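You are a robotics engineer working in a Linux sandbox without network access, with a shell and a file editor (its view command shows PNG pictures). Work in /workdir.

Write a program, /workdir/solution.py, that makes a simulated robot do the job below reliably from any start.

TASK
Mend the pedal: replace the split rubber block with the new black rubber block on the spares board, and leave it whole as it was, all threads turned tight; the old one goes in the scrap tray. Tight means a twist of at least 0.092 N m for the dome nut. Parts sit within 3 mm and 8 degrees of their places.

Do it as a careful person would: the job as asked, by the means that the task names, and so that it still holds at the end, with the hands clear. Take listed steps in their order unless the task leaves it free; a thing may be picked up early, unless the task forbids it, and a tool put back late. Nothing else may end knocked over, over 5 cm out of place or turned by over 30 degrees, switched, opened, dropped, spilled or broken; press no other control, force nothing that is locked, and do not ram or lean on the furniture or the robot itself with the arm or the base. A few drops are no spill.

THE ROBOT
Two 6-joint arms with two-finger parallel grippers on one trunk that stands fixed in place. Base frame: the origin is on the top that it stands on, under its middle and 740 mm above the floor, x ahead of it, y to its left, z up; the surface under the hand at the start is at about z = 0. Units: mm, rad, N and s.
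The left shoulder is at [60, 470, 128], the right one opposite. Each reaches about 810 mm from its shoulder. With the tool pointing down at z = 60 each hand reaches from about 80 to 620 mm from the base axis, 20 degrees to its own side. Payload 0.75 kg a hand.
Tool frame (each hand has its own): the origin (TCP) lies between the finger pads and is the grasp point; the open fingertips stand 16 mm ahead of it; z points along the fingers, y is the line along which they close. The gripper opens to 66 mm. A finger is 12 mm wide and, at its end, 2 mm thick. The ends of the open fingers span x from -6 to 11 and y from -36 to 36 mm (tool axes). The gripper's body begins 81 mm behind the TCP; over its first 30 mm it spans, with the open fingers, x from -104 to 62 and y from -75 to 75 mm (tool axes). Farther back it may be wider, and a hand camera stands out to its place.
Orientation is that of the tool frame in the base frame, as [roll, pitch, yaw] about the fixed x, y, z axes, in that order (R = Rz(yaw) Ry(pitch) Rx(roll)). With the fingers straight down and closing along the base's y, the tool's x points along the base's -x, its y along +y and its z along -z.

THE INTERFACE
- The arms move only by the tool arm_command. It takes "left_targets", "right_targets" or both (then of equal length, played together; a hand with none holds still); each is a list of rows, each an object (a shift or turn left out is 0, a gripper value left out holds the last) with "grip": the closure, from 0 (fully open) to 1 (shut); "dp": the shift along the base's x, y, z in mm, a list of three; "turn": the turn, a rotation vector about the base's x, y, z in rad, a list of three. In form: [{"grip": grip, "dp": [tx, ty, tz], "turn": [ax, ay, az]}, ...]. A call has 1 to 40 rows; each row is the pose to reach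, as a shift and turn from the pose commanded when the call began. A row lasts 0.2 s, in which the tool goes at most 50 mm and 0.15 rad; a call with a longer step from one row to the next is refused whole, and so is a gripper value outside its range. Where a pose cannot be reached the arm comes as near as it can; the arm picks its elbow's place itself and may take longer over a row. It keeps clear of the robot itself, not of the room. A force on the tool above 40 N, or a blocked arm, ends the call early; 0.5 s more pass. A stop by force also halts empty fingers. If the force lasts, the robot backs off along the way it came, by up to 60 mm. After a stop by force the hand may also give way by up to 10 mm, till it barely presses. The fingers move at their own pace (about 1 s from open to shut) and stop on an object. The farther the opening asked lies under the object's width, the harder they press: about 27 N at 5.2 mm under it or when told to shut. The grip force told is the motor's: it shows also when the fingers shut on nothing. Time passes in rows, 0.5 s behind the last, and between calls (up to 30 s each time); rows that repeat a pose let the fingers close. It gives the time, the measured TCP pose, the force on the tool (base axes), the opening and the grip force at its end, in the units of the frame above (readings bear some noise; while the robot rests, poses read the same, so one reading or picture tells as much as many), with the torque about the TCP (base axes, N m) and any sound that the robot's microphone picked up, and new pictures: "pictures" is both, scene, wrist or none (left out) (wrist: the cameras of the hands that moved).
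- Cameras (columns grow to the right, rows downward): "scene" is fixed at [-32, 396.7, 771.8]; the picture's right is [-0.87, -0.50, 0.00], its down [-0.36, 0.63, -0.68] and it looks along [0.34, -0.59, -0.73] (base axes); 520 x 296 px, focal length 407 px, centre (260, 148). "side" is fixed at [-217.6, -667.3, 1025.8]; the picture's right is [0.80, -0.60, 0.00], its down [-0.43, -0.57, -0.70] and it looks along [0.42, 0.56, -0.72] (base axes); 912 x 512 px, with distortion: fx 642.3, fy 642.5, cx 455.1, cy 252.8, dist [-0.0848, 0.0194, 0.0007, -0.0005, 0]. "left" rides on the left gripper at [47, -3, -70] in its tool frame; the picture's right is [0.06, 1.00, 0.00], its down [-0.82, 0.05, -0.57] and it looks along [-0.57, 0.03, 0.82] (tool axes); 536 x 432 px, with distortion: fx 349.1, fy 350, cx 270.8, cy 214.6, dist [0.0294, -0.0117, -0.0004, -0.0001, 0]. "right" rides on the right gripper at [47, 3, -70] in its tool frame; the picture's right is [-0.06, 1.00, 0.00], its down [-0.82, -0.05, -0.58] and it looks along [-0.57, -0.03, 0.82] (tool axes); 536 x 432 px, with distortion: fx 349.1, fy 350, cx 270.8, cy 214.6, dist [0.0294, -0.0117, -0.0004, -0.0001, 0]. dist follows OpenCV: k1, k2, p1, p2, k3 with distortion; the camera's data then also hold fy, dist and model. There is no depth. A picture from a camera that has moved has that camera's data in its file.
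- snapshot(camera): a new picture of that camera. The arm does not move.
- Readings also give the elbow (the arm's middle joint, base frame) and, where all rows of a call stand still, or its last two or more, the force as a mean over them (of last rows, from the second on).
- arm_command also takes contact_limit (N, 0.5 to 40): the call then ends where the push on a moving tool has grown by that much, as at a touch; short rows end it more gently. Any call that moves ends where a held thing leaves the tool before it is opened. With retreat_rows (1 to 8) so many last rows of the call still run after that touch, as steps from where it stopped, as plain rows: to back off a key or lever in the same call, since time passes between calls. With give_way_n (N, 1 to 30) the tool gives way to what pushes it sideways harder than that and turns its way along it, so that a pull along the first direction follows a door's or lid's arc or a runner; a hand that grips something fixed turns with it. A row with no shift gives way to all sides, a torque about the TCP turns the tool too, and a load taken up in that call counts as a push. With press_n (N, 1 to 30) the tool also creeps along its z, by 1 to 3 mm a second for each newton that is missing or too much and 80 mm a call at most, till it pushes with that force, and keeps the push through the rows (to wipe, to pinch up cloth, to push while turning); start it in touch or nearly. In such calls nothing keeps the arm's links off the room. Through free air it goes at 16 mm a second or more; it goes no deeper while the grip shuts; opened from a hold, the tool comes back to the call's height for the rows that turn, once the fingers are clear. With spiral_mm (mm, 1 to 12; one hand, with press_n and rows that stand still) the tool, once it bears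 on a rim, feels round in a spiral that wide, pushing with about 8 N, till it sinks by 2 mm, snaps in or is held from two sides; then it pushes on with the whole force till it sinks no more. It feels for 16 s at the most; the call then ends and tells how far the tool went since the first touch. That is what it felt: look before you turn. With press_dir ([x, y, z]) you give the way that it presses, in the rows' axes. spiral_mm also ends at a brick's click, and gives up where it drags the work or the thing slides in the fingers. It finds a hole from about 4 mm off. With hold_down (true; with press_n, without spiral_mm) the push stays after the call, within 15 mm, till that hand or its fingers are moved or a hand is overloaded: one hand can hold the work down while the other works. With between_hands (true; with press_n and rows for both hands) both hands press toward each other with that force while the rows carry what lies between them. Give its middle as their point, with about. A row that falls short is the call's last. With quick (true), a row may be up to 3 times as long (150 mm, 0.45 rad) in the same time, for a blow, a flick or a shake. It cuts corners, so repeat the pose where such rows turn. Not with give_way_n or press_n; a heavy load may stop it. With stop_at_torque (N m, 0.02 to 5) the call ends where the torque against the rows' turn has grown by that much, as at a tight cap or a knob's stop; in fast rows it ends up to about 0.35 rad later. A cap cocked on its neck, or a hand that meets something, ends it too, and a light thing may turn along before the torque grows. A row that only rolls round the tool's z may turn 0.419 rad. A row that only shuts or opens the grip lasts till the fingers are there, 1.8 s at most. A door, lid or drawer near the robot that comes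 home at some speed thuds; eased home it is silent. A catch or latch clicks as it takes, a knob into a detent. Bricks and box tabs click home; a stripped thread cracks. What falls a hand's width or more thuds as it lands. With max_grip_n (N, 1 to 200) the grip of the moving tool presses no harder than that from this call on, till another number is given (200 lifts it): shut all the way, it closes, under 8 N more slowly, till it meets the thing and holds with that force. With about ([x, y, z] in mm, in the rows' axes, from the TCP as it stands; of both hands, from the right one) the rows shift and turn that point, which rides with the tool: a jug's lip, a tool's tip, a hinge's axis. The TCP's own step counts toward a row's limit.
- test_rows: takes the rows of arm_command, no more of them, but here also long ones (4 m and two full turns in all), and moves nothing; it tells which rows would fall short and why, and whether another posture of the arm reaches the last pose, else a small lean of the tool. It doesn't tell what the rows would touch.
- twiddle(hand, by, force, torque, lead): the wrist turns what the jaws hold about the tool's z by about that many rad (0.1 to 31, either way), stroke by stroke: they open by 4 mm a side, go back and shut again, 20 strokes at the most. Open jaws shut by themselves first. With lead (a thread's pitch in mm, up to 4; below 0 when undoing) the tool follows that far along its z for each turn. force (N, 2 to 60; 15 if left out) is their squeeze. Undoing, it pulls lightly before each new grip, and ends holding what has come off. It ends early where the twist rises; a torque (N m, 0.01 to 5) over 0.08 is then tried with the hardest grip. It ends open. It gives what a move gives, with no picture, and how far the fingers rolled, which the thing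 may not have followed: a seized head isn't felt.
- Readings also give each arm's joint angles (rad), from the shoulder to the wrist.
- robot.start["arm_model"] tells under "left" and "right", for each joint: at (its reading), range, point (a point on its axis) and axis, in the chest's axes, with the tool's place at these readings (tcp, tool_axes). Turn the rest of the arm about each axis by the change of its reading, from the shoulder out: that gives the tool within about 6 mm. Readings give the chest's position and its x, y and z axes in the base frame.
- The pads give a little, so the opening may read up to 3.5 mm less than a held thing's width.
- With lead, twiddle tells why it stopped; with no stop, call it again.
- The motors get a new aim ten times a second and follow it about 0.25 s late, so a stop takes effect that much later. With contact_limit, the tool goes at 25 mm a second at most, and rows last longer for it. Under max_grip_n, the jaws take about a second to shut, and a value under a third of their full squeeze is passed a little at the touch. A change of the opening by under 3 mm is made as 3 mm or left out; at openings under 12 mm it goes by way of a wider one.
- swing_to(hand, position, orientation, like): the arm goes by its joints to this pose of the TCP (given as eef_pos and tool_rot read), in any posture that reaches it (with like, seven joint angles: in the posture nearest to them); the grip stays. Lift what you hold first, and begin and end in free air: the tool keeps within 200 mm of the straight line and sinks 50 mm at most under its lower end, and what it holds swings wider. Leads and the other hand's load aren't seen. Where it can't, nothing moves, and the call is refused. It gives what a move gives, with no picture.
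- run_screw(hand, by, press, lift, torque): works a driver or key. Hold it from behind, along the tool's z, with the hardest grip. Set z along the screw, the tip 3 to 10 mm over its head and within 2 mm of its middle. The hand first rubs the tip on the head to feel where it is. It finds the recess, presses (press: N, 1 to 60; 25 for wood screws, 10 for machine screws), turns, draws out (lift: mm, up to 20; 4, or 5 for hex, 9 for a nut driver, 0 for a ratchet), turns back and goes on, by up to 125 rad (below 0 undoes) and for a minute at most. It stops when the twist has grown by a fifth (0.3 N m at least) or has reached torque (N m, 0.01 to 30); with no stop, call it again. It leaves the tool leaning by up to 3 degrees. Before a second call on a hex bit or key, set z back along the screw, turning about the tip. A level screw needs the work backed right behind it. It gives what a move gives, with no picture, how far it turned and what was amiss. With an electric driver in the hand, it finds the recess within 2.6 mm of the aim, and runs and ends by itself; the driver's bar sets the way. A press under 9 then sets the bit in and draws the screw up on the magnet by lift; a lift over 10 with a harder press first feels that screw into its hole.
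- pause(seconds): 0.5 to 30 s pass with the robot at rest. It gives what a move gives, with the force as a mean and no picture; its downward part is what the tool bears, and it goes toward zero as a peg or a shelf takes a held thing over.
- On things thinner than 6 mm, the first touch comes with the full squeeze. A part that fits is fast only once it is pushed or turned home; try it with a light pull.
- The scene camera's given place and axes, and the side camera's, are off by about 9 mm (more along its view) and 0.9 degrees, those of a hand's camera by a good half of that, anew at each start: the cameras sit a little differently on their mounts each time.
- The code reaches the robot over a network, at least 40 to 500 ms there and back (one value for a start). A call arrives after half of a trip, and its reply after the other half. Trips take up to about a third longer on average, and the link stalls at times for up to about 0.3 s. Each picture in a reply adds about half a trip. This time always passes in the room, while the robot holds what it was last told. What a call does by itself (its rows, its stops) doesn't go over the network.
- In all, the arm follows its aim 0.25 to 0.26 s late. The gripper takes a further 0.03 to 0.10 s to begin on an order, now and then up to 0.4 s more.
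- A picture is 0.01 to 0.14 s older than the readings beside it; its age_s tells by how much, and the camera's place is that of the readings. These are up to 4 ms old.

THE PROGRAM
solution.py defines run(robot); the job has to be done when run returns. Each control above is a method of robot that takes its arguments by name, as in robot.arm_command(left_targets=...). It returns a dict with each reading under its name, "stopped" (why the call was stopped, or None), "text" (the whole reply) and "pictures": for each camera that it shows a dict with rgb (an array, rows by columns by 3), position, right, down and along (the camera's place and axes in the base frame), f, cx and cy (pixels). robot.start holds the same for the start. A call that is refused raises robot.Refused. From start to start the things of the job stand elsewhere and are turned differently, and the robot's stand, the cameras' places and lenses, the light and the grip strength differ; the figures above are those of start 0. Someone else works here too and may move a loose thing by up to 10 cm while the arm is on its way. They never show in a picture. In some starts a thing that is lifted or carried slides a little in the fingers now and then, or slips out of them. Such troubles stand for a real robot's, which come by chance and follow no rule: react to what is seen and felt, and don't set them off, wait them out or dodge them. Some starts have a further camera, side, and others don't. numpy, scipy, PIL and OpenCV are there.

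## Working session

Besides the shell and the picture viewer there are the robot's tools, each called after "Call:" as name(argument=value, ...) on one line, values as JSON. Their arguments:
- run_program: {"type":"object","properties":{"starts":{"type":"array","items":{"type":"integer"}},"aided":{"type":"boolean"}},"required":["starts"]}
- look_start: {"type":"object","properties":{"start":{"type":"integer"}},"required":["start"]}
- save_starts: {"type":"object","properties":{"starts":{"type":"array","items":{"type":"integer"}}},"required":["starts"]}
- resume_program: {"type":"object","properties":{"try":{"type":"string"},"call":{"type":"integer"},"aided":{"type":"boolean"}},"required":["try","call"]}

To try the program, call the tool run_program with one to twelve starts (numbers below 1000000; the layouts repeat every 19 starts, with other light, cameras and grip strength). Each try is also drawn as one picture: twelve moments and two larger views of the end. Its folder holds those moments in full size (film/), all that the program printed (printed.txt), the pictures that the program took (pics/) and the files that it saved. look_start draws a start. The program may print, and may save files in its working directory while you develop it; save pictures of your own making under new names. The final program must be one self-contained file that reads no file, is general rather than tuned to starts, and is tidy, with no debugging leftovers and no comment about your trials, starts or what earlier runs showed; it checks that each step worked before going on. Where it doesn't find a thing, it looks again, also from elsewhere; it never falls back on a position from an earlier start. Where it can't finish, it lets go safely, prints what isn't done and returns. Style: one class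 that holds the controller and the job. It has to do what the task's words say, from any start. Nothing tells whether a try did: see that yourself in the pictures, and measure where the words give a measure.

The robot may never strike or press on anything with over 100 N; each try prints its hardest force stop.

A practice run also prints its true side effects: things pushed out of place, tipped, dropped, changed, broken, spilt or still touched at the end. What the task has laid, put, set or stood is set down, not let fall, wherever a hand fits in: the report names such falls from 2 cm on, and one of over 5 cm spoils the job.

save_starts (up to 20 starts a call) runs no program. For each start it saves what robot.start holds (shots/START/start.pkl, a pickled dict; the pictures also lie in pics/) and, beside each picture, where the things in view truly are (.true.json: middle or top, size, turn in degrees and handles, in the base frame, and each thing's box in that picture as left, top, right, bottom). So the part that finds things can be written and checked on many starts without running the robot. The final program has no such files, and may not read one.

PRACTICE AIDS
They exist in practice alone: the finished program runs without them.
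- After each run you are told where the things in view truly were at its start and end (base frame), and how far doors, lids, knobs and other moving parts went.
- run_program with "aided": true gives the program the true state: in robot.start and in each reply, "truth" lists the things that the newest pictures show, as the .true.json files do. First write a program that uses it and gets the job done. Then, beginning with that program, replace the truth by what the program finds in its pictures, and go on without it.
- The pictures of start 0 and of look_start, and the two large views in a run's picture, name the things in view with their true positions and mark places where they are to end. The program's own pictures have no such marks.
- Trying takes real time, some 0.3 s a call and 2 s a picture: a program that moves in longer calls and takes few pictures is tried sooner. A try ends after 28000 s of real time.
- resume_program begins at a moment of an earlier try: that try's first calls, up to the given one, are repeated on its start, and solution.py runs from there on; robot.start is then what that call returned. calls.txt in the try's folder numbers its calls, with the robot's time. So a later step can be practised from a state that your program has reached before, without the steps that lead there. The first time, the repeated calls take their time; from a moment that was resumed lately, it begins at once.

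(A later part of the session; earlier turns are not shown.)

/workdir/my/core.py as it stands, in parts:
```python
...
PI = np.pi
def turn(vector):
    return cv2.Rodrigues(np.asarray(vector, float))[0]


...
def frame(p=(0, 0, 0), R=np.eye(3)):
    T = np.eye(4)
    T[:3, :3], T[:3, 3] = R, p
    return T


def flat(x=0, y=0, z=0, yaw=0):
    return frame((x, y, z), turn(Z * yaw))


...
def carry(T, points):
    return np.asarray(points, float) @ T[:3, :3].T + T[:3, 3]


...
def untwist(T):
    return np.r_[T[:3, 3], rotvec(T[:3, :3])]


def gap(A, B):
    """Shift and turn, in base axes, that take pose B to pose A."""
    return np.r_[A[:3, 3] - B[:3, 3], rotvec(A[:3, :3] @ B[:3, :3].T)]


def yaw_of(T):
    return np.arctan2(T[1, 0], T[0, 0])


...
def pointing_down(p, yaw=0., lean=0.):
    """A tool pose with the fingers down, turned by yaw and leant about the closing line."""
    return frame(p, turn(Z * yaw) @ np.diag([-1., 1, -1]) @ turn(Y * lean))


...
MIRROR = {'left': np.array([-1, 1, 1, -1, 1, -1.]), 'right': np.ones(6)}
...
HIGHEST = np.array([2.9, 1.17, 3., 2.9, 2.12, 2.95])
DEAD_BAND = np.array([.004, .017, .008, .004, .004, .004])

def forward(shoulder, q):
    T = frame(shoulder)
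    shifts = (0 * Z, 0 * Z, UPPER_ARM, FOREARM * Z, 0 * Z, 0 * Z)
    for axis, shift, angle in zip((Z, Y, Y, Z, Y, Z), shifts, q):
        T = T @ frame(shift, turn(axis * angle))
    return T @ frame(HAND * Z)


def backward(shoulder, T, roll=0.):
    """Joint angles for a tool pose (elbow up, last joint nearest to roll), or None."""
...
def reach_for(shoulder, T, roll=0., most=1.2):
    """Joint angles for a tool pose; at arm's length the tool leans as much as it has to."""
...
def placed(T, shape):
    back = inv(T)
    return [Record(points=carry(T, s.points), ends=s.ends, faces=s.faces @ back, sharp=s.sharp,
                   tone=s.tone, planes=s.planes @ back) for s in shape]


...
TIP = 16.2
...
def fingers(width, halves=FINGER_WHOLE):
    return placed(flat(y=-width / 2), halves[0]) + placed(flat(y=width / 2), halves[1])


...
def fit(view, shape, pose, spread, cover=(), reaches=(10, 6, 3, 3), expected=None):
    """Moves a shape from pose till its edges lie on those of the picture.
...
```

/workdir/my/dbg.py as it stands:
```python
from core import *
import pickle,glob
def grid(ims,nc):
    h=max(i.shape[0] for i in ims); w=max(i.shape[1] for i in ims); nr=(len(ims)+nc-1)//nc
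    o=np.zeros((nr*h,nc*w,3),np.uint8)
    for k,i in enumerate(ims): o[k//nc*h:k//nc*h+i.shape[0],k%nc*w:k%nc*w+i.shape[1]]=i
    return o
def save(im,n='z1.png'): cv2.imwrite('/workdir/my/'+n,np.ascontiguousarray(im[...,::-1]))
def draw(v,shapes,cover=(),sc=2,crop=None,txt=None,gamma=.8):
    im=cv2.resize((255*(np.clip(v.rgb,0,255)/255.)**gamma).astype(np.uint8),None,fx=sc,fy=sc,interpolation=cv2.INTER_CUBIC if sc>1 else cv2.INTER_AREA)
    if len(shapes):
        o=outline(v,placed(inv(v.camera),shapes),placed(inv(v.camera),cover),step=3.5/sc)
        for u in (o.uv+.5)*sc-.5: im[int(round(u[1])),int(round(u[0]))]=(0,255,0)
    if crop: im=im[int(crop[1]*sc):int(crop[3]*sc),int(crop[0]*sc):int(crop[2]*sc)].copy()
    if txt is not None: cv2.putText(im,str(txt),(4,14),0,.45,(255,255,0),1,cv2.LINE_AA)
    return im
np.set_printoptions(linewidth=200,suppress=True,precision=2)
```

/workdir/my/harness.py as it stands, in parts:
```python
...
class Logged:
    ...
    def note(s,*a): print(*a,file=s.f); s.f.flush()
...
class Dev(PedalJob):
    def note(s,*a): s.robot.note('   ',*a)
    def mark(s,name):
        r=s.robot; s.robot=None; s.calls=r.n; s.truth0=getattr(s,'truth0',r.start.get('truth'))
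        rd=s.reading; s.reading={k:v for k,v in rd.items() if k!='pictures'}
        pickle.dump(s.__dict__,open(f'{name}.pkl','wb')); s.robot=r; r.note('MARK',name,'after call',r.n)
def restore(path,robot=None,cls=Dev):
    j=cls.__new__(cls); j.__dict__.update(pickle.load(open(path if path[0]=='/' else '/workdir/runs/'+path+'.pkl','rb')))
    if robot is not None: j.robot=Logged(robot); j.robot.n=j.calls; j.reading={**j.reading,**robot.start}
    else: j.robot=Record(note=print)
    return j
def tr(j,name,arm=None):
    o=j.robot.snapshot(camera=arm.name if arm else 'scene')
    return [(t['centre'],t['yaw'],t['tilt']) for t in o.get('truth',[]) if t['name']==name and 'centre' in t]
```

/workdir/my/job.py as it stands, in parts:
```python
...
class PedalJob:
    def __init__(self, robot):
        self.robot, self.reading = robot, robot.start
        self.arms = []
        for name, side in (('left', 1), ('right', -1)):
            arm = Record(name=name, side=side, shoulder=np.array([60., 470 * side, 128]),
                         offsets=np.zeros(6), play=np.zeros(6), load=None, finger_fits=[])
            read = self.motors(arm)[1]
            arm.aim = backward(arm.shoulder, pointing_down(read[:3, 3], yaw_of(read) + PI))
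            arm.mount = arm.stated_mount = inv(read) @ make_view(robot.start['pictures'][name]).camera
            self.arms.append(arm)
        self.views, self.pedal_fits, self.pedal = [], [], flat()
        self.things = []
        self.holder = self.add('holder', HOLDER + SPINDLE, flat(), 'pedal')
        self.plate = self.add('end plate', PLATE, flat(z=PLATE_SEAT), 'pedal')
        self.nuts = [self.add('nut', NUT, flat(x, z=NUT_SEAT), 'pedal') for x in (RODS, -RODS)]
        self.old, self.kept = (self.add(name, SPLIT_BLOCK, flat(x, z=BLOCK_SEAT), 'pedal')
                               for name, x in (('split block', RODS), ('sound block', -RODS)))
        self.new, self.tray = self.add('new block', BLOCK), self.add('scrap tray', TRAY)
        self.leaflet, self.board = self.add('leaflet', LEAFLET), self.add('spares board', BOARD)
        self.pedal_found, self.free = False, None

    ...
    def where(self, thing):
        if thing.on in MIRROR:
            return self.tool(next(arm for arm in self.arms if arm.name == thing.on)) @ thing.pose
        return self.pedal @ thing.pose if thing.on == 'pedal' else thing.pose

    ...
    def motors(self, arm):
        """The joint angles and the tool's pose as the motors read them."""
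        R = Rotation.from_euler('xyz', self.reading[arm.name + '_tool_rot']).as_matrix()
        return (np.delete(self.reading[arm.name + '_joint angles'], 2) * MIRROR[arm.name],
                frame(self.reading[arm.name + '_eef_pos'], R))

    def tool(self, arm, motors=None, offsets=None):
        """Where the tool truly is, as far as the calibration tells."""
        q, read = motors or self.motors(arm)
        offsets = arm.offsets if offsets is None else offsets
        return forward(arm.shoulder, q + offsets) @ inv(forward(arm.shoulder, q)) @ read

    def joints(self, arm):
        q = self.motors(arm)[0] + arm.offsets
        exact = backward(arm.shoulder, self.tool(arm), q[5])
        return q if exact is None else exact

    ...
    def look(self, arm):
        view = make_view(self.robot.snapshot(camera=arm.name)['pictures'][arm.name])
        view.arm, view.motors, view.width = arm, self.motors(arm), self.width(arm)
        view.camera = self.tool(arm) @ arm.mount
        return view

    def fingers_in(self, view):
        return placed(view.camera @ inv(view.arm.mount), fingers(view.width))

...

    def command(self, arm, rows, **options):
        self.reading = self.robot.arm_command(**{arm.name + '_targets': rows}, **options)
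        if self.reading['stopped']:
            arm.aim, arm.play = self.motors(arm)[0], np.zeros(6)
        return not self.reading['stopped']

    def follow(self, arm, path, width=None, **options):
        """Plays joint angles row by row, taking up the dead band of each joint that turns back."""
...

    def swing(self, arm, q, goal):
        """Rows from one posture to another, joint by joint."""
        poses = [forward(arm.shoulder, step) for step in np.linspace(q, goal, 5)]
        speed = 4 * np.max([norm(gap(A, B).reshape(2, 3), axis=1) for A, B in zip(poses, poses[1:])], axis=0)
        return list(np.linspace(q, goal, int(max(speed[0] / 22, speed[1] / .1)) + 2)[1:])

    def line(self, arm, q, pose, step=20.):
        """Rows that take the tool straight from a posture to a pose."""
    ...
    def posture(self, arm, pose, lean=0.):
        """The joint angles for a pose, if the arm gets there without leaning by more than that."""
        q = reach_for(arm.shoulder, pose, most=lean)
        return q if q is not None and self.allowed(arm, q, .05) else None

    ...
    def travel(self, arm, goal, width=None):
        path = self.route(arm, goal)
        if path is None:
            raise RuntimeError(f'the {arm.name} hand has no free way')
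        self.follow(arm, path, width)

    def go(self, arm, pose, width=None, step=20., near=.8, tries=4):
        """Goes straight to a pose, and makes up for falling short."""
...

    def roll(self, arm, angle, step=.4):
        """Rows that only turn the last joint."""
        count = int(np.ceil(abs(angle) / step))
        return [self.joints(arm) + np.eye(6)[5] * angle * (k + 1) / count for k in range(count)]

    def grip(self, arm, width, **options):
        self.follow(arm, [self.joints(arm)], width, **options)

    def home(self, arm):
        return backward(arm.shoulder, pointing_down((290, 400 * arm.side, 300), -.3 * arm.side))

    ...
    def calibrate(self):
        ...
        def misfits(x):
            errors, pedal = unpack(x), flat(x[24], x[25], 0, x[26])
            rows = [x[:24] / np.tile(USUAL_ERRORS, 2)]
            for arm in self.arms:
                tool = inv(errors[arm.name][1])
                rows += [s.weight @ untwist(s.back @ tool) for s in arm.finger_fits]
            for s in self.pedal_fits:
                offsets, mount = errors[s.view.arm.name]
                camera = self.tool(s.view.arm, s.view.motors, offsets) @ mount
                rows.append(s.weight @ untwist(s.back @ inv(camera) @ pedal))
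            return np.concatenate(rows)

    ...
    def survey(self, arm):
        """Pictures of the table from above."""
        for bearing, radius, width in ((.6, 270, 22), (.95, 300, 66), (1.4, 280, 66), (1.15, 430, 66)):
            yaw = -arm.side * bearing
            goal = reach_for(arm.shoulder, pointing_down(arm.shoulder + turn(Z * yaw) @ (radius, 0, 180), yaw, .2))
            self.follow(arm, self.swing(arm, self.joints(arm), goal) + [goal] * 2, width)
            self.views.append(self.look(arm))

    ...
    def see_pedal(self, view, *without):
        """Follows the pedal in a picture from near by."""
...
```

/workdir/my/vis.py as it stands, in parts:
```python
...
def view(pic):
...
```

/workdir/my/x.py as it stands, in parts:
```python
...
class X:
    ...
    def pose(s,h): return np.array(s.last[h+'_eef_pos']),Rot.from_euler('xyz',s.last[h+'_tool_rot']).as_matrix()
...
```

```bash
cd /workdir; cat > solution.py <<'E'
import sys; sys.path.insert(0,'/workdir/my')
from harness import *
def run(robot):
    j=restore('008_start4/ready',robot)
    for a in j.arms:
        q=j.home(a); T=forward(a.shoulder,q)
        j.note('before',(a.aim-j.motors(a)[0])*1e3)
        j.reading=j.robot.swing_to(hand=a.name,position=T[:3,3].tolist(),orientation=Rotation.from_matrix(T[:3,:3]).as_euler('xyz').tolist(),like=np.insert(q*MIRROR[a.name],2,0).tolist())
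        a.aim=q; a.play=np.zeros(6)
        j.note('after',(a.aim-j.motors(a)[0])*1e3)
        for ang in (2.6,-2.6,-2.6,2.6):
            j.follow(a,j.roll(a,ang)); j.note((a.aim-j.motors(a)[0])*1e3, j.motors(a)[1][:3,3]-forward(a.shoulder,j.motors(a)[0])[:3,3],gap(j.motors(a)[1],forward(a.shoulder,j.motors(a)[0]))[3:]*1e3)
E
```

```text
(no output)
```

Call:
resume_program(try="008_start4", call=54, aided=true)

```text
start 4: the program ran to its end; ended at 158 s after 10 calls; force stops 0; side effects: none; picture: runs/009_start4/film.png
truly, at the start (base frame, mm): pedal holder middle [243.0, 34.0, 67.0], turned -91.0 degrees; black rubber block middle [243.0, 68.0, 88.0], turned -91.0 degrees; black rubber block middle [364.0, 129.0, 33.0], turned 45.0 degrees; pedal end plate middle [243.0, 34.0, 126.0], turned -91.0 degrees; dome nut middle [243.0, 68.0, 132.0], turned -91.0 degrees; dome nut middle [242.0, 0.0, 132.0], turned -91.0 degrees; split rubber block middle [242.0, 0.0, 88.0], turned -91.0 degrees; scrap tray top [290.0, -138.0, 4.0], turned -80.0 degrees; scrap tray middle [290.0, -138.0, 15.0], turned -80.0 degrees; spares board middle [243.0, 216.0, 16.0], turned -83.0 degrees; pedal leaflet middle [538.0, -8.0, 133.0], turned -82.0 degrees; folded orange t-shirt middle [359.0, 457.0, 31.0], turned -89.0 degrees; folded orange t-shirt middle [368.0, 462.0, 10.0], turned -91.0 degrees
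truly, at the end (base frame, mm): pedal holder middle [243.0, 34.0, 67.0], turned -91.0 degrees; black rubber block middle [243.0, 68.0, 88.0], turned -91.0 degrees; black rubber block middle [364.0, 129.0, 33.0], turned 45.0 degrees; pedal end plate middle [243.0, 34.0, 126.0], turned -91.0 degrees; dome nut middle [243.0, 68.0, 132.0], turned -91.0 degrees; dome nut middle [242.0, 0.0, 132.0], turned -91.0 degrees; split rubber block middle [242.0, 0.0, 88.0], turned -91.0 degrees; scrap tray top [290.0, -138.0, 4.0], turned -80.0 degrees; folded orange t-shirt middle [359.0, 457.0, 31.0], turned -89.0 degrees; folded blue shorts middle [361.0, -460.0, 24.0], turned -89.0 degrees; folded blue shorts middle [367.0, -454.0, 8.0], turned -91.0 degrees; folded orange t-shirt middle [368.0, 462.0, 10.0], turned -91.0 degrees; spares board middle [243.0, 216.0, 16.0], turned -83.0 degrees; scrap tray middle [290.0, -138.0, 15.0], turned -80.0 degrees; blue shorts middle [622.0, 417.0, 34.0], its own corners (two of the hem, then the upper outer ends) [[573.0, 425.0, 1.0], [580.0, 306.0, 1.0], [687.0, 295.0, 4.0], [713.0, 443.0, 3.0]], the middle of its top edge [642.0, 338.0, 1.0], 18% lying open; orange t-shirt middle [634.0, -355.0, 35.0], its own corners (two of the hem, then the upper outer ends) [[553.0, -350.0, 2.0], [629.0, -332.0, 1.0], [650.0, -453.0, 1.0], [573.0, -282.0, 3.0]], the middle of its top edge [726.0, -407.0, 2.0], 17% lying open
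```

```bash
cd /workdir; cut -c1-330 runs/009_start4/log.txt
```

```text
    before [ -2.8   -9.8   19.14   1.68 -20.01  -6.39]
#55 swi l r0 {'hand': 'left', 'position': [290.0, 400.0, 299.9999999999999], 'orientation': [3.141592653589793, 0.0, 2.8415926535897933], 'like': [0.29544083714372, -0.3648355521390105, 0.0, 1.6996320544758332, -0.0, 1.8067961512529704, -0.004559162856279997]} t 140.6 p [289.0, 400.4, 298.2] F [-2.4, 1.3, -0.8] Tz 0.01 w 66.1 g 
    after [-2.44  3.16 -9.37  2.    5.8  -5.44]
#56 arm l r7  t 142.7 p [289.2, 400.1, 297.4] F [-0.7, 0.1, -1.4] Tz 0.0 w 66.1 g 0.1 q6 -2.594 
    [ 1.56 -1.84 -7.37  0.    0.8  14.56] [-0.22  0.31 -0.01] [1.22 0.13 0.38]
#57 arm l r7  t 144.7 p [289.7, 400.5, 297.6] F [-0.2, 0.8, 0.0] Tz 0.0 w 66.1 g 0.0 q6 -0.012 
    [ -2.44  -1.84  -7.37   0.     0.8  -11.44] [ 0.   -0.2   0.19] [ 0.06 -1.49 -0.6 ]
#58 arm l r7  t 146.7 p [289.6, 400.2, 297.5] F [-0.7, -0.6, -0.8] Tz 0.0 w 66.1 g 0.1 q6 2.585 
    [ -2.44  -1.84  -7.37   2.     1.8  -14.44] [-0.18 -0.07  0.09] [-0.21 -0.15 -1.94]
#59 arm l r7  t 148.8 p [289.8, 400.1, 297.6] F [-0.2, 0.4, -0.6] Tz -0.01 w 66.1 g 0.1 q6 0.002 
    [-2.44 -1.84 -5.37  2.    0.8  10.56] [-0.04 -0.16 -0.4 ] [ 0.5   0.47 -0.13]
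    before [ 12.92 -25.4   34.77 -13.68 -31.03   7.92]
#60 swi r r0 {'hand': 'right', 'position': [290.0, -400.0, 299.9999999999999], 'orientation': [-3.141592653589793, 0.0, -2.8415926535897933], 'like': [0.29544083714372, -0.3648355521390105, 0.0, 1.6996320544758332, 0.0, 1.8067961512529704, -0.004559162856279997]} t 149.6 p [290.7, -400.2, 301.0] F [-0.4, 0.0, 1.2] Tz -0.04 w 66.
    after [0.44 2.16 1.63 0.   5.8  2.44]
#61 arm r r7  t 151.7 p [290.5, -400.2, 299.4] F [-0.7, 0.1, 0.3] Tz -0.02 w 66.1 g 0.1 q6 2.587 
    [ 0.44 -1.84 -0.37  0.    0.8  12.44] [ 0.06 -0.22 -0.05] [-1.48 -0.47 -1.59]
#62 arm r r7  t 153.7 p [290.5, -399.8, 299.2] F [-1.1, 0.1, 0.5] Tz 0.01 w 66.1 g 0.1 q6 0.002 
    [  0.44  -3.84  -0.37   0.     0.8  -10.56] [-0.27  0.08  0.23] [ 0.02 -1.46 -1.41]
#63 arm r r7  t 155.8 p [290.3, -399.8, 299.0] F [-1.1, -0.9, 0.5] Tz 0.0 w 66.1 g 0.1 q6 -2.595 
    [  0.44  -3.84  -0.37   0.     0.8  -13.56] [-0.47  0.08  0.03] [0.19 0.04 0.59]
#64 arm r r7  t 157.8 p [290.4, -400.0, 298.9] F [-0.7, -0.5, 0.1] Tz 0.01 w 66.1 g 0.1 q6 -0.016 
    [ 0.44 -3.84 -0.37  0.    0.8  15.44] [-0.37 -0.12 -0.07] [-0.32 -0.53 -0.41]
```

```bash
cd /workdir; cat > solution.py <<'E'
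import sys; sys.path.insert(0,'/workdir/my')
from harness import *
def run(robot):
    j=restore('008_start4/ready',robot)
    for a in j.arms:
        q=j.posture(a,pointing_down((250,30,200),0.),.1); T=forward(a.shoulder,q)
        def sw(q):
            T=forward(a.shoulder,q)
            j.reading=j.robot.r.swing_to(hand=a.name,position=T[:3,3].tolist(),orientation=Rotation.from_matrix(T[:3,:3]).as_euler('xyz').tolist(),like=np.insert(q*MIRROR[a.name],2,0).tolist())
            a.aim=q
        sw(q)
        def play(aims,tag):
            s=forward(a.shoulder,a.aim); st=[gap(forward(a.shoulder,q+x*1e-3),s) for x in aims]; a.aim=q+aims[-1]*1e-3
            j.reading=j.robot.r.arm_command(**{a.name+'_targets':[dict(dp=s[:3].tolist(),turn=s[3:].tolist()) for s in st]})
            j.note(tag,j.reading['t'],aims[-1].round(1),((backward(a.shoulder,j.motors(a)[1],q[5])-q)*1e3).round(1),j.reading[a.name+'_wrist_force'])
        U=np.array([1,3,2,1,1,1.])
        play([0*U],'zero')
        for amp in (12,12,12,0,0,-12,-12,-12,0,0,3,3,6,6,9,9,0,-3,-3,-6,-6,-9,-9):
            play([amp*U],'step')
        play([0*U]*20,'wait')
        for c in (0,2,-2,4):
            play([(c+(-1)**k*8*(1-k/12))*U for k in range(13)],'dither')
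        sw(j.home(a))
E
```

```text
(no output)
```

Call:
resume_program(try="008_start4", call=54)

```text
start 4: the program ran to its end; ended at 224 s after 62 calls; force stops 0; side effects: none; picture: runs/010_start4/film.png
truly, at the start (base frame, mm): pedal holder middle [243.0, 34.0, 67.0], turned -91.0 degrees; black rubber block middle [243.0, 68.0, 88.0], turned -91.0 degrees; black rubber block middle [364.0, 129.0, 33.0], turned 45.0 degrees; pedal end plate middle [243.0, 34.0, 126.0], turned -91.0 degrees; dome nut middle [243.0, 68.0, 132.0], turned -91.0 degrees; dome nut middle [242.0, 0.0, 132.0], turned -91.0 degrees; split rubber block middle [242.0, 0.0, 88.0], turned -91.0 degrees; scrap tray top [290.0, -138.0, 4.0], turned -80.0 degrees; scrap tray middle [290.0, -138.0, 15.0], turned -80.0 degrees; spares board middle [243.0, 216.0, 16.0], turned -83.0 degrees; pedal leaflet middle [538.0, -8.0, 133.0], turned -82.0 degrees; folded orange t-shirt middle [359.0, 457.0, 31.0], turned -89.0 degrees; folded orange t-shirt middle [368.0, 462.0, 10.0], turned -91.0 degrees
truly, at the end (base frame, mm): pedal holder middle [243.0, 34.0, 67.0], turned -91.0 degrees; black rubber block middle [243.0, 68.0, 88.0], turned -91.0 degrees; black rubber block middle [364.0, 129.0, 33.0], turned 45.0 degrees; pedal end plate middle [243.0, 34.0, 126.0], turned -91.0 degrees; dome nut middle [243.0, 68.0, 132.0], turned -91.0 degrees; dome nut middle [242.0, 0.0, 132.0], turned -91.0 degrees; split rubber block middle [242.0, 0.0, 88.0], turned -91.0 degrees; scrap tray top [290.0, -138.0, 4.0], turned -80.0 degrees; folded orange t-shirt middle [359.0, 457.0, 31.0], turned -89.0 degrees; folded blue shorts middle [361.0, -460.0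, 24.0], turned -89.0 degrees; folded blue shorts middle [367.0, -454.0, 8.0], turned -91.0 degrees; folded orange t-shirt middle [368.0, 462.0, 10.0], turned -91.0 degrees; spares board middle [243.0, 216.0, 16.0], turned -83.0 degrees; scrap tray middle [290.0, -138.0, 15.0], turned -80.0 degrees; blue shorts middle [622.0, 417.0, 34.0], its own corners (two of the hem, then the upper outer ends) [[573.0, 425.0, 1.0], [580.0, 306.0, 1.0], [687.0, 295.0, 4.0], [713.0, 443.0, 3.0]], the middle of its top edge [642.0, 338.0, 1.0], 18% lying open; orange t-shirt middle [634.0, -355.0, 35.0], its own corners (two of the hem, then the upper outer ends) [[553.0, -350.0, 2.0], [629.0, -332.0, 1.0], [650.0, -453.0, 1.0], [573.0, -282.0, 3.0]], the middle of its top edge [726.0, -407.0, 2.0], 17% lying open
```

```bash
cd /workdir; cut -c1-200 runs/010_start4/log.txt
```

```text
    zero 142.4 [0. 0. 0. 0. 0. 0.] [ 3.3  8.1  6.9 -5.1  8.6  1.5] [-2.4, 4.9, -1.5]
    step 143.2 [12. 36. 24. 12. 12. 12.] [ 7.8 37.7 25.1 10.8  6.3  7.4] [0.9, -0.7, 1.1]
    step 144.1 [12. 36. 24. 12. 12. 12.] [ 9.1 41.  25.7 12.2  8.3  6.9] [-0.6, 1.9, 1.0]
    step 144.9 [12. 36. 24. 12. 12. 12.] [ 9.2 40.6 27.  12.2  7.4  6.9] [-1.0, -0.2, -0.7]
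    step 146.0 [0. 0. 0. 0. 0. 0.] [ 1.4 41.7  5.5  1.5  4.   2.5] [0.0, -2.9, 0.1]
    step 146.8 [0. 0. 0. 0. 0. 0.] [ 1.6 40.   7.4  0.9 -2.5  1.6] [0.6, -2.4, -0.2]
    step 147.6 [-12. -36. -24. -12. -12. -12.] [-10.7   3.4  -3.4  -7.  -14.  -10.6] [0.6, -0.6, -0.4]
    step 148.4 [-12. -36. -24. -12. -12. -12.] [-10.6   3.3  -5.9  -7.8 -13.3 -10.6] [0.3, -1.0, -1.1]
    step 149.3 [-12. -36. -24. -12. -12. -12.] [-10.9   2.7  -6.2  -7.2 -13.6 -11.1] [0.5, -1.3, -1.3]
    step 150.1 [0. 0. 0. 0. 0. 0.] [-2.6  3.5  5.7 -4.3 -9.1 -3.5] [-0.2, -0.7, 0.7]
    step 150.9 [0. 0. 0. 0. 0. 0.] [ -2.2   2.8   7.9  -4.3 -10.6  -3.1] [0.0, 0.8, 0.6]
    step 151.8 [3. 9. 6. 3. 3. 3.] [ 0.4 10.9 11.  -1.  -6.6 -0.3] [-1.0, -0.1, 0.2]
    step 152.6 [3. 9. 6. 3. 3. 3.] [ 0.8 11.6 11.5 -0.2 -6.   0.3] [-0.7, -0.4, 1.7]
    step 153.4 [ 6. 18. 12.  6.  6.  6.] [ 3.8 23.9 14.2  3.4  4.7  2.7] [-1.8, 1.0, -1.3]
    step 154.2 [ 6. 18. 12.  6.  6.  6.] [ 4.5 23.6 16.1  3.4  3.2  3.5] [-0.4, -0.5, 1.5]
    step 155.2 [ 9. 27. 18.  9.  9.  9.] [ 6.1 34.1 22.1  5.9  9.5  5.5] [-0.8, 2.8, -1.1]
    step 156.1 [ 9. 27. 18.  9.  9.  9.] [ 6.3 34.3 22.2  5.9  9.3  5.7] [-1.3, 1.5, -0.2]
    step 156.9 [0. 0. 0. 0. 0. 0.] [ 0.6 33.  10.2  2.9  6.2  0.6] [-0.4, 1.8, -1.4]
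    step 157.8 [-3. -9. -6. -3. -3. -3.] [-3.  33.6  1.1 -0.2  5.3 -1.1] [0.2, -0.8, -0.5]
    step 158.7 [-3. -9. -6. -3. -3. -3.] [-3.5 34.1 -0.9 -1.4  3.9 -1.7] [1.8, -2.2, -0.7]
    step 159.5 [ -6. -18. -12.  -6.  -6.  -6.] [-3.6 26.5 -1.8 -7.5  0.9 -0.3] [0.1, -1.3, -1.6]
    step 160.3 [ -6. -18. -12.  -6.  -6.  -6.] [-3.6 26.7 -3.7 -7.9  1.8 -0.4] [0.7, -0.3, -1.7]
    step 161.1 [ -9. -27. -18.  -9.  -9.  -9.] [ -6.   13.3  -6.7 -10.1  -7.3  -2.2] [1.2, -2.4, 0.3]
    step 161.9 [ -9. -27. -18.  -9.  -9.  -9.] [ -5.9  11.   -6.6 -11.3  -7.8  -1.2] [0.6, -2.2, -0.4]
    wait 166.6 [0. 0. 0. 0. 0. 0.] [-3.4 12.5 -1.  -2.3  1.  -4.2] [0.0, -0.8, 0.7]
    dither 169.9 [0. 0. 0. 0. 0. 0.] [ 0.9 16.   9.8 -0.4 -4.3  2.6] [-0.2, 1.0, -0.6]
    dither 173.1 [2. 6. 4. 2. 2. 2.] [ 3.  25.9  5.1  0.6  5.4  4.8] [-0.1, 1.0, 0.0]
    dither 176.3 [-2. -6. -4. -2. -2. -2.] [ 0.4 24.5  1.4 -1.2 -6.2  4. ] [2.2, -3.4, 1.6]
    dither 179.6 [ 4. 12.  8.  4.  4.  4.] [ 4.3 23.3 18.6  3.8  1.9  4.5] [-1.8, 4.5, -2.9]
    zero 184.3 [0. 0. 0. 0. 0. 0.] [-3.3  5.6 14.3  1.  -0.2 -6.7] [-2.8, -5.7, -2.2]
    step 185.1 [12. 36. 24. 12. 12. 12.] [ 8.  51.2  4.4 11.7 21.5  8.7] [-0.9, -2.0, 0.1]
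    step 185.9 [12. 36. 24. 12. 12. 12.] [ 8.4 53.5  4.3 11.3 23.4  8.9] [-0.8, -4.6, -0.4]
    step 186.8 [12. 36. 24. 12. 12. 12.] [ 8.6 53.8  4.1 11.3 23.3  9.2] [-2.1, -4.0, -0.8]
    step 187.6 [0. 0. 0. 0. 0. 0.] [ 1.6 43.7  9.9  4.8  0.9 -1. ] [3.2, 7.4, 2.5]
    step 188.4 [0. 0. 0. 0. 0. 0.] [ 2.  44.3  6.3  3.   3.1  1. ] [3.0, 7.0, 2.0]
    step 189.2 [-12. -36. -24. -12. -12. -12.] [ -9.9  16.2 -18.2 -10.1  -0.7  -5.2] [-0.4, 1.8, -0.1]
    step 190.1 [-12. -36. -24. -12. -12. -12.] [ -9.3  11.  -11.6 -11.1  -7.9  -5.9] [1.4, 2.8, -0.7]
    step 190.9 [-12. -36. -24. -12. -12. -12.] [ -9.6  10.7 -12.3 -10.7  -7.7  -6.1] [0.8, 2.3, -0.6]
    step 191.8 [0. 0. 0. 0. 0. 0.] [-4.6 13.7  6.4 -1.9 -1.5 -5.7] [2.0, 3.5, 1.8]
    step 192.6 [0. 0. 0. 0. 0. 0.] [-4.1 14.7  1.4 -2.4  6.6 -4.3] [-3.3, -7.4, -2.5]
    step 193.4 [3. 9. 6. 3. 3. 3.] [-2.6 13.8  9.2  3.2  5.  -1.4] [-1.2, -2.7, 0.2]
    step 194.2 [3. 9. 6. 3. 3. 3.] [-3.1 14.2  9.1  5.1  5.4 -1.5] [-1.6, -1.9, -0.6]
    step 195.1 [ 6. 18. 12.  6.  6.  6.] [ 1.3 18.  22.4  4.7  3.3  1.7] [-0.1, -2.3, -0.6]
    step 195.9 [ 6. 18. 12.  6.  6.  6.] [ 1.7 17.  26.7  4.3  0.9  3.2] [-0.8, -3.0, -0.3]
    step 196.8 [ 9. 27. 18.  9.  9.  9.] [ 6.5 22.2 32.7  6.  -0.1  7.3] [0.8, 0.7, 0.9]
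    step 197.6 [ 9. 27. 18.  9.  9.  9.] [ 7.1 23.8 31.1  5.3  1.8  7.7] [0.9, -0.3, 1.7]
    step 198.6 [0. 0. 0. 0. 0. 0.] [ 1.1 25.4 20.5  2.  -1.1  0.9] [-2.4, -2.7, -0.9]
    step 199.5 [-3. -9. -6. -3. -3. -3.] [-2.4 23.9  4.7 -1.  -1.2 -3. ] [0.8, 1.6, 0.2]
    step 200.3 [-3. -9. -6. -3. -3. -3.] [-2.4 23.6  4.7 -1.6 -2.1 -3.2] [1.2, 4.0, 0.7]
    step 201.2 [ -6. -18. -12.  -6.  -6.  -6.] [-2.5 24.3 -3.4 -6.5 -1.8 -2.6] [1.6, 4.6, 1.4]
    step 202.0 [ -6. -18. -12.  -6.  -6.  -6.] [-2.5 22.3 -0.8 -7.7 -5.1 -3.9] [2.0, 4.9, 0.6]
    step 202.8 [ -9. -27. -18.  -9.  -9.  -9.] [ -6.6  19.8 -10.8  -8.   -5.6  -7.2] [-1.1, -0.7, -2.5]
    step 203.7 [ -9. -27. -18.  -9.  -9.  -9.] [ -7.1  21.6 -18.1  -7.2  -1.9  -7.5] [-0.8, -0.4, -1.7]
    wait 208.5 [0. 0. 0. 0. 0. 0.] [ 0.5 20.2  4.  -0.2 -1.8  2. ] [-0.7, -1.0, -0.8]
    dither 211.7 [0. 0. 0. 0. 0. 0.] [-0.4 20.5  1.  -1.7  4.7  0.8] [-2.4, -6.2, -2.1]
    dither 214.9 [2. 6. 4. 2. 2. 2.] [ 0.3 22.4 18.5  1.3 -2.7  2.2] [-1.7, -7.1, -3.2]
    dither 218.2 [-2. -6. -4. -2. -2. -2.] [-1.  13.5 14.7 -4.  -7.1 -1.4] [-1.1, -4.8, -3.0]
    dither 221.4 [ 4. 12.  8.  4.  4.  4.] [ 5.4 21.7 32.7  1.7 -8.6  7.3] [1.8, 5.2, 1.5]
```

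```bash
cd /workdir/my; python3 - <<'E'
import re
s=open('job.py').read()
s=s.replace('''            arm.aim = backward(arm.shoulder, pointing_down(read[:3, 3], yaw_of(read) + PI))
''','''            arm.aim = self.motors(arm)[0]
''')
old=s[s.index('    def command(self'):s.index('    def swing(self')]
new='''    def reset(self, arm, q):
        """Swings to a posture, after which the commanded pose is known exactly."""
        T = forward(arm.shoulder, q)
        self.reading = self.robot.swing_to(
            hand=arm.name, position=T[:3, 3].tolist(), like=np.insert(q * MIRROR[arm.name], 2, 0).tolist(),
            orientation=Rotation.from_matrix(T[:3, :3]).as_euler('xyz').tolist())
        arm.aim, arm.play = q, np.zeros(6)

    def follow(self, arm, path, width=None, **options):
        """Plays joint angles row by row, taking up the dead band of each joint that turns back.

        Tells whether it got to the end; a stop that wasn't asked for is an error.
        """
        q, aim, play, aims = self.joints(arm), arm.aim, arm.play, []
        for goal in path:
            pushed = np.clip(play + (goal - q) / .002, -1, 1)
            aim = aim + goal - q + DEAD_BAND * (pushed - play)
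            aim[2] = max(aim[2], .3)
            q, play = goal, pushed
            aims.append(aim)
        arm.play = play
        grip = {} if width is None else {'grip': 1 - width / 66}
        for first in range(0, len(aims), 40):
            start = forward(arm.shoulder, arm.aim)
            steps = [gap(forward(arm.shoulder, aim), start) for aim in aims[first:first + 40]]
            rows = [dict(dp=step[:3].tolist(), turn=step[3:].tolist(), **grip) for step in steps]
            self.reading = self.robot.arm_command(**{arm.name + '_targets': rows}, **options)
            arm.aim = aims[first + len(steps) - 1]
            if self.reading['stopped']:
                arm.aim, arm.play = self.motors(arm)[0], np.zeros(6)
                if not options:
                    raise RuntimeError(f'the {arm.name} arm was stopped: {self.reading["stopped"]}')
                return False
        return True

'''
s=s.replace(old,new)
s=s.replace('''        for arm in self.arms:
            self.travel(arm, self.home(arm))
        for arm in self.arms:
            self.survey(arm)''','''        for arm in self.arms:
            self.reset(arm, self.home(arm))
        for arm in self.arms:
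            self.survey(arm)''')
old=s[s.index('    def roll(self'):s.index('    def grip(self')]
new='''    def roll(self, q, to, step=.4):
        """Rows that only turn the last joint."""
        return list(np.linspace(q, np.r_[q[:5], to], int(abs(to - q[5]) / step) + 2)[1:])

'''
s=s.replace(old,new)
s+='''
    # ------------------------------------------------------------ holding things

    def take(self, arm, thing):
        """Notes that a thing is now square between the fingers."""
        T = inv(self.tool(arm)) @ self.where(thing)
        face = T[:3, np.argmax(np.abs(T[1, :3]))]
        R = turn(np.cross(face * np.sign(face[1]), Y))
        thing.pose, thing.on, arm.load = frame(T[:3, 3] * (1, 0, 1), R @ T[:3, :3]), arm.name, thing

    def leave(self, arm, on):
        thing, T = arm.load, self.where(arm.load)
        thing.pose, thing.on, arm.load = (inv(self.pedal) @ T if on == 'pedal' else T), on, None

    def see_load(self, view):
        """Measures how the held thing lies between the fingers."""
        thing, pinch = view.arm.load, flat(z=TIP - 4)
        there, inside = view.camera @ inv(view.arm.mount) @ pinch, inv(pinch) @ thing.pose
        found = fit(view, placed(inside, thing.shape), there, (2, .3, 2, .005, .06, .01), self.fingers_in(view),
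                    (12, 6, 3, 3))
        self.note('load', round(found.score, 2), int(found.length), untwist(inv(there) @ found.pose) * (1, 1, 1, 57, 57, 57))
        thing.pose = pinch @ inv(there) @ found.pose @ inside
        return found
'''
open('job.py','w').write(s)
s=open('core.py').read()
s=s.replace("DEAD_BAND = np.array([.004, .017, .008, .004, .004, .004])","DEAD_BAND = np.array([.003, .018, .006, .003, .004, .004])")
open('core.py','w').write(s)
E
cd ..; cat > solution.py <<'E'
import sys; sys.path.insert(0,'/workdir/my')
from harness import *
def run(robot):
    j=restore('008_start4/ready',robot)
    for a in j.arms: j.reset(a,j.home(a))
    a=j.arms[0]; nut=j.nuts[1]
    def at(h,roll):
        q=reach_for(a.shoulder,pointing_down(carry(j.pedal,nut.pose[:3,3]+Z*(h+TIP))),most=.3); q[5]=roll
        return forward(a.shoulder,q)
    flats=backward(a.shoulder,pointing_down(at(0,0)[:3,3],yaw_of(j.pedal)+PI/6))[5]
    hi,lo=2.85,-2.85
    r=hi-(hi-flats)%(PI/3)
    j.travel(a,backward(a.shoulder,at(45,r),r),22); j.go(a,at(30,r)); j.see_pedal(j.look(a))
    j.go(a,at(18,r)); j.see_pedal(j.look(a)); j.go(a,at(3,r),step=8); j.see_pedal(j.look(a))
    turns=0
    for k in range(12):
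        j.grip(a,0); T=j.tool(a); q=j.joints(a)
        path=j.line(a,q,flat(z=8 if turns>3 else 0)@T)[-1:]
        j.follow(a,path+j.roll(path[-1],lo)); d=(q[5]-j.joints(a)[5])/2/PI; turns+=d; nut.pose=flat(z=d)@nut.pose
        up=gap(j.tool(a),T)[:3]
        j.note(k,round(turns,2),'up',up,'lag',((a.aim-j.motors(a)[0])*1e3).round(),tr(j,'dome nut',a)[0],tr(j,'pedal holder',a))
        if up[2]>4.5: break
        r=hi-(hi-j.joints(a)[5])%(PI/3)
        if turns>3:
            j.follow(a,j.line(a,j.joints(a),at(3,j.joints(a)[5])))
        j.grip(a,21); j.follow(a,j.roll(j.joints(a),r))
        if norm(gap(j.tool(a),at(3,r))[:3])>1.5: j.go(a,at(3,r),near=1.5,tries=3)
    nut.pose=inv(j.pedal)@j.tool(a)@frame((0,0,TIP+3),turn(X*PI)@turn(Z*PI/2)); j.take(a,nut)
    j.go(a,flat(z=20)@j.tool(a),tries=1); v=j.look(a); j.see_load(v); j.see_pedal(v)
    j.go(a,flat(z=25)@j.tool(a),tries=1); v=j.look(a); j.see_load(v); j.see_pedal(v)
    j.mark('off')
    for d in ((-25,0,-10),(0,25,0),(0,0,-20)):
        T=j.tool(a); j.go(a,frame(T[:3,:3]@np.diag([1,1,-1])@d)@T,tries=1); v=j.look(a); j.see_load(v); j.see_pedal(v)
E
```

```text
(no output)
```

Call:
resume_program(try="008_start4", call=54, aided=true)

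```text
start 4: the program crashed; ended at 210 s after 52 calls; force stops 0; side effects: none; picture: runs/011_start4/film.png
truly, at the start (base frame, mm): pedal holder middle [243.0, 34.0, 67.0], turned -91.0 degrees; black rubber block middle [243.0, 68.0, 88.0], turned -91.0 degrees; black rubber block middle [364.0, 129.0, 33.0], turned 45.0 degrees; pedal end plate middle [243.0, 34.0, 126.0], turned -91.0 degrees; dome nut middle [243.0, 68.0, 132.0], turned -91.0 degrees; dome nut middle [242.0, 0.0, 132.0], turned -91.0 degrees; split rubber block middle [242.0, 0.0, 88.0], turned -91.0 degrees; scrap tray top [290.0, -138.0, 4.0], turned -80.0 degrees; scrap tray middle [290.0, -138.0, 15.0], turned -80.0 degrees; spares board middle [243.0, 216.0, 16.0], turned -83.0 degrees; pedal leaflet middle [538.0, -8.0, 133.0], turned -82.0 degrees; folded orange t-shirt middle [359.0, 457.0, 31.0], turned -89.0 degrees; folded orange t-shirt middle [368.0, 462.0, 10.0], turned -91.0 degrees
truly, at the end (base frame, mm): pedal holder middle [243.0, 34.0, 67.0], turned -90.0 degrees; black rubber block middle [243.0, 68.0, 88.0], turned -91.0 degrees; black rubber block middle [364.0, 129.0, 33.0], turned 45.0 degrees; pedal end plate middle [242.0, 34.0, 126.0], turned -90.0 degrees; dome nut middle [243.0, 68.0, 136.0], turned -51.0 degrees; dome nut middle [243.0, 0.0, 132.0], turned -90.0 degrees; split rubber block middle [243.0, 0.0, 88.0], turned -90.0 degrees; scrap tray top [290.0, -138.0, 4.0], turned -80.0 degrees; spares board middle [243.0, 216.0, 16.0], turned -83.0 degrees; scrap tray middle [290.0, -138.0, 15.0], turned -80.0 degrees; folded blue shorts middle [361.0, -460.0, 24.0], turned -89.0 degrees; folded blue shorts middle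 [367.0, -454.0, 8.0], turned -91.0 degrees; pedal leaflet middle [538.0, -8.0, 133.0], turned -82.0 degrees; folded orange t-shirt middle [359.0, 457.0, 31.0], turned -89.0 degrees; orange t-shirt middle [634.0, -355.0, 35.0], its own corners (two of the hem, then the upper outer ends) [[553.0, -350.0, 2.0], [629.0, -332.0, 1.0], [650.0, -453.0, 1.0], [573.0, -282.0, 3.0]], the middle of its top edge [726.0, -407.0, 2.0], 17% lying open; folded orange t-shirt middle [368.0, 462.0, 10.0], turned -91.0 degrees
Traceback (most recent call last):
  File "solution.py", line 29, in run
    j.go(a,flat(z=20)@j.tool(a),tries=1); v=j.look(a); j.see_load(v); j.see_pedal(v)
    ~~~~^^^^^^^^^^^^^^^^^^^^^^^^^^^^^^^^
  File "/workdir/my/job.py", line 191, in go
    self.follow(arm, path, width)
    ~~~~~~~~~~~^^^^^^^^^^^^^^^^^^
  File "/workdir/my/job.py", line 130, in follow
    raise RuntimeError(f'the {arm.name} arm was stopped: {self.reading["stopped"]}')
RuntimeError: the left arm was stopped: stopped in row 2 (left hand): the held thing left the tool; the commanded pose is now the measured one
```

```bash
cd /workdir; cut -c1-220 runs/011_start4/log.txt | grep -v snapshot | grep -v "r1 .* g 0\.[0-9]"; ls runs/011_start4/pics | grep png | tail -8
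```

```text
#55 swi l r0 {'hand': 'left', 'position': [290.0, 400.0, 299.9999999999999], 'like': [0.29544083714372, -0.3648355521390105, 0.0, 1.6996320544758332, -0.0, 1.8067961512529704, -0.004559162856279997], 'orientation': [3.14
#56 swi r r0 {'hand': 'right', 'position': [290.0, -400.0, 299.9999999999999], 'like': [0.29544083714372, -0.3648355521390105, 0.0, 1.6996320544758332, 0.0, 1.8067961512529704, -0.004559162856279997], 'orientation': [-3.
#57 arm l r33  t 149.4 p [240.3, 66.4, 176.4] F [-2.2, 4.0, -1.5] Tz 0.0 w 21.7 g 0.0 q6 -2.025 
    go [ 0.43  0.98 -1.19  0.03  0.03  0.05] lag [  1. -38.  -3.  -2.  -3.   2.]
    go [-0.47  0.68 -1.07  0.2   0.07  0.11] lag [  3. -37.   1.  -2.  -4.   1.]
    go [-0.67 -0.53  1.02  0.14 -0.03 -0.11] lag [ -0. -37.  -3.  -2.   2.  -4.]
    go [ 0.13 -0.21 -1.58  0.03  0.03 -0.12] lag [ -5. -19. -14.   2.   7.  -4.]
    pedal 0.52 577 [-0.47 -0.02 -0.16  0.06 -0.1  -0.17]
    go [-0.25  0.2  -0.11 -0.08  0.02  0.08] lag [-5. -0. -0. -0. -3. -1.]
    pedal 0.51 587 [-0.21  0.07  0.81 -0.05 -0.06  0.14]
#65 arm l r2  t 155.6 p [240.0, 66.6, 145.4] F [-0.5, -1.3, 1.7] Tz 0.01 w 21.7 g 0.2 q6 -2.032 
    go [ 0.32 -0.03  0.26 -0.08  0.01  0.25] lag [-4. -2.  1. -3. -5. -6.]
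    pedal 0.54 583 [ 0.19 -0.01 -0.51 -0.   -0.03 -0.22]
#67 arm l r1  t 156.8 p [240.0, 66.7, 144.3] F [0.3, 0.2, 8.2] Tz -0.01 w 11.2 g 31.6 q6 -2.03 
#68 arm l r14  t 160.3 p [240.6, 67.3, 145.0] F [-0.3, 2.6, 7.2] Tz -0.04 w 11.2 g 31.6 q6 2.829 
    0 0.77 up [0.6  0.59 0.7 ] lag [ -6.  -2.   0.  -5.  -3. -13.] ([243.0, 68.0, 132.0], -172.0, 0) [([243.0, 34.0, 67.0], -91.0, 0)]
#72 arm l r14  t 165.1 p [240.9, 66.5, 142.0] F [0.4, 1.7, 2.0] Tz -0.03 w 21.0 g 0.1 q6 -2.402 
    go [ 1.   -1.25 -0.2  -0.46 -0.14  0.58] lag [ -4. -45.  -9.  -1.  -2.   2.]
    go [ 0.46  1.38 -3.13  0.63  0.19  0.31] lag [ -1. -38.  -5.  -3.  -5. -10.]
    go [-0.46  0.37  1.14  0.01  0.17 -0.2 ] lag [ 1. -3. -1. -3.  7. -5.]
#76 arm l r1  t 168.8 p [241.2, 66.5, 144.3] F [-1.1, 0.0, 2.7] Tz 0.0 w 10.8 g 32.2 q6 -2.4 
#77 arm l r15  t 172.5 p [240.8, 66.3, 145.0] F [1.2, -3.2, 8.1] Tz -0.04 w 10.8 g 31.6 q6 2.822 
    1 1.6 up [-0.39 -0.19  0.68] lag [  1.  -3.  -0.   1.   6. -13.] ([243.0, 68.0, 133.0], 128.0, 0) [([243.0, 34.0, 67.0], -91.0, 0)]
#81 arm l r14  t 177.8 p [240.5, 67.8, 142.8] F [0.8, -1.8, 0.5] Tz 0.01 w 21.0 g 0.0 q6 -2.409 
    go [ 0.32  0.19 -1.68  0.03  0.26  0.48] lag [  3. -41. -11.  -3.   1.   4.]
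    go [-0.27  0.56 -2.01  0.38  0.06 -0.21] lag [  4. -14.  -4.  -3.  -6.  -3.]
    go [ 0.02  0.34 -0.9   0.24 -0.13 -0.21] lag [ 1.  1.  2.  1. -1.  5.]
#85 arm l r1  t 181.5 p [240.6, 66.8, 147.0] F [0.0, -1.8, 5.9] Tz -0.02 w 10.8 g 31.7 q6 -2.41 
#86 arm l r15  t 185.1 p [240.7, 66.8, 147.6] F [-1.6, 0.9, 12.0] Tz 0.01 w 10.8 g 31.9 q6 2.822 
    2 2.44 up [ 0.09 -0.02  0.62] lag [  2.   0.   0.   1.  -3. -12.] ([243.0, 68.0, 134.0], 68.0, 0) [([243.0, 34.0, 67.0], -91.0, 0)]
#90 arm l r14  t 190.4 p [243.0, 67.7, 142.3] F [1.2, -1.7, 2.1] Tz -0.05 w 21.0 g 0.0 q6 -2.403 
    go [ 1.6   0.05 -1.77  0.24  0.03  0.72] lag [ -6. -38. -16.   0.   4.   1.]
    go [ 0.82  1.38 -1.8   0.11  0.13 -0.08] lag [  3.  -4. -10.  -1.   1.  -1.]
    go [-0.46  0.47  1.    0.05  0.01 -0.07] lag [ 4. -9.  2.  0. -3.  7.]
#94 arm l r1  t 194.0 p [241.3, 66.4, 146.4] F [-0.6, 0.0, 4.3] Tz 0.02 w 10.8 g 31.8 q6 -2.414 
#95 arm l r15  t 197.6 p [240.7, 66.1, 147.2] F [-0.5, -2.8, 3.3] Tz 0.01 w 10.8 g 32.4 q6 2.822 
    3 3.27 up [-0.62 -0.29  0.77] lag [  3.  -6.   0.   3.   1. -13.] ([243.0, 68.0, 135.0], 8.0, 0) [([243.0, 34.0, 67.0], -91.0, 0)]
#98 arm l r1  t 198.8 p [240.7, 66.1, 147.2] F [-1.2, -0.6, -4.4] Tz 0.03 w 10.8 g 32.0 q6 2.831 
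#100 arm l r14  t 203.3 p [242.1, 67.0, 148.2] F [-0.1, 0.2, 0.6] Tz 0.01 w 21.0 g 0.1 q6 -2.405 
    go [ 0.25  0.96  1.06  0.02 -0.31  0.54] lag [ -2. -40.   5.  -2.  -6.   2.]
#102 arm l r1  t 205.2 p [240.6, 66.7, 147.0] F [2.9, -3.7, 0.8] Tz -0.05 w 10.8 g 31.5 q6 -2.424 
#103 arm l r15  t 208.8 p [240.6, 67.0, 151.9] F [2.2, -3.4, -8.9] Tz 0.0 w 10.8 g 32.3 q6 2.829 
    4 4.11 up [0.04 0.3  4.91] lag [ -3. -47. -16.  -2.   8. -11.] ([243.0, 68.0, 136.0], -52.0, 0) [([243.0, 34.0, 67.0], -90.0, 0)]
#106 arm l r2  t 210.4 p [239.5, 67.7, 175.8] F [0.4, -0.2, -2.4] Tz 0.02 w 0.0 g 25.2 q6 2.841 stopped in row 2 (left hand): the held thing left the tool; the commanded pose is now the measured one
100_left.png
101_left.png
110_left.png
111_left.png
120_left.png
121_left.png
129_left.png
130_left.png
```

```bash
cd /workdir/my; python3 - <<'E'
s=open('job.py').read()
s=s.replace('''            pushed = np.clip(play + (goal - q) / .002, -1, 1)
''','''            pushed = np.clip(play + (goal - q) / .002, -1, 1) * (np.abs(goal - q) > 1e-7)
''')
open('job.py','w').write(s)
s=open('core.py').read()
s=s.replace("[.003, .018, .006, .003, .004, .004]","[.003, .016, .006, .003, .004, .004]")
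open('core.py','w').write(s)
E
cd ..; cat > solution.py <<'E'
import sys; sys.path.insert(0,'/workdir/my')
from harness import *
def run(robot):
    j=restore('008_start4/ready',robot)
    for a in j.arms: j.reset(a,j.home(a))
    a=j.arms[0]; nut=j.nuts[1]
    def at(h,roll):
        q=reach_for(a.shoulder,pointing_down(carry(j.pedal,nut.pose[:3,3]+Z*(h+TIP))),most=.3); q[5]=roll
        return forward(a.shoulder,q)
    flats=backward(a.shoulder,pointing_down(at(0,0)[:3,3],yaw_of(j.pedal)+PI/6))[5]
    hi,lo=2.85,-2.85
    r=hi-(hi-flats)%(PI/3)
    j.travel(a,backward(a.shoulder,at(45,r),r),22); j.go(a,at(30,r)); j.see_pedal(j.look(a))
    j.go(a,at(18,r)); j.see_pedal(j.look(a)); j.go(a,at(3,r),step=8); j.see_pedal(j.look(a))
    turns=0
    for k in range(12):
        j.grip(a,0); T=j.tool(a); q=j.joints(a)
        j.follow(a,j.roll(q,lo)); d=(q[5]-j.joints(a)[5])/2/PI; turns+=d; nut.pose=flat(z=d)@nut.pose
        up=gap(j.tool(a),T)[:3]
        j.note(k,round(turns,2),'up',up,'lag',((a.aim-j.motors(a)[0])*1e3).round(),tr(j,'dome nut',a)[0],tr(j,'pedal holder',a))
        if turns>5:
            T=j.tool(a)
            if j.follow(a,j.line(a,j.joints(a),flat(z=20)@T,2),contact_limit=8): break
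            j.note('held', gap(j.tool(a),T)[:3],tr(j,'dome nut',a)[0])
            j.follow(a,j.line(a,j.joints(a),T))
        r=hi-(hi-j.joints(a)[5])%(PI/3)
        j.grip(a,21); j.follow(a,j.roll(j.joints(a),r))
        j.note('off',gap(j.tool(a),at(3,r))[:3])
        if norm(gap(j.tool(a),at(3,r))[:3])>1.5: j.go(a,at(3,r),near=1.5,tries=3)
    nut.pose=inv(j.pedal)@j.tool(a)@frame((0,0,TIP+3),turn(X*PI)@turn(Z*PI/2)); j.take(a,nut)
    v=j.look(a); j.see_load(v); j.see_pedal(v)
    j.go(a,flat(z=25)@j.tool(a),tries=1); v=j.look(a); j.see_load(v); j.see_pedal(v)
    j.mark('off')
    for d in ((-25,0,-10),(0,25,0),(0,0,-20)):
        T=j.tool(a); j.go(a,frame(T[:3,:3]@np.diag([1,1,-1])@d)@T,tries=1); v=j.look(a); j.see_load(v); j.see_pedal(v)
E
cat > /workdir/my/l.sh <<'E'
#!/bin/bash
# l.sh [run] : short log of a run
d=$(ls -d /workdir/runs/${1}* | tail -1); echo $d
grep -v "snapshot\|^#[0-9]* swi" $d/log.txt | grep -v "^#.* g 0\.[0-9] q6 [-0-9.]* $" | grep -v "^    go " | cut -c1-${2:-200}
E
chmod +x my/l.sh
```

```text
(no output)
```

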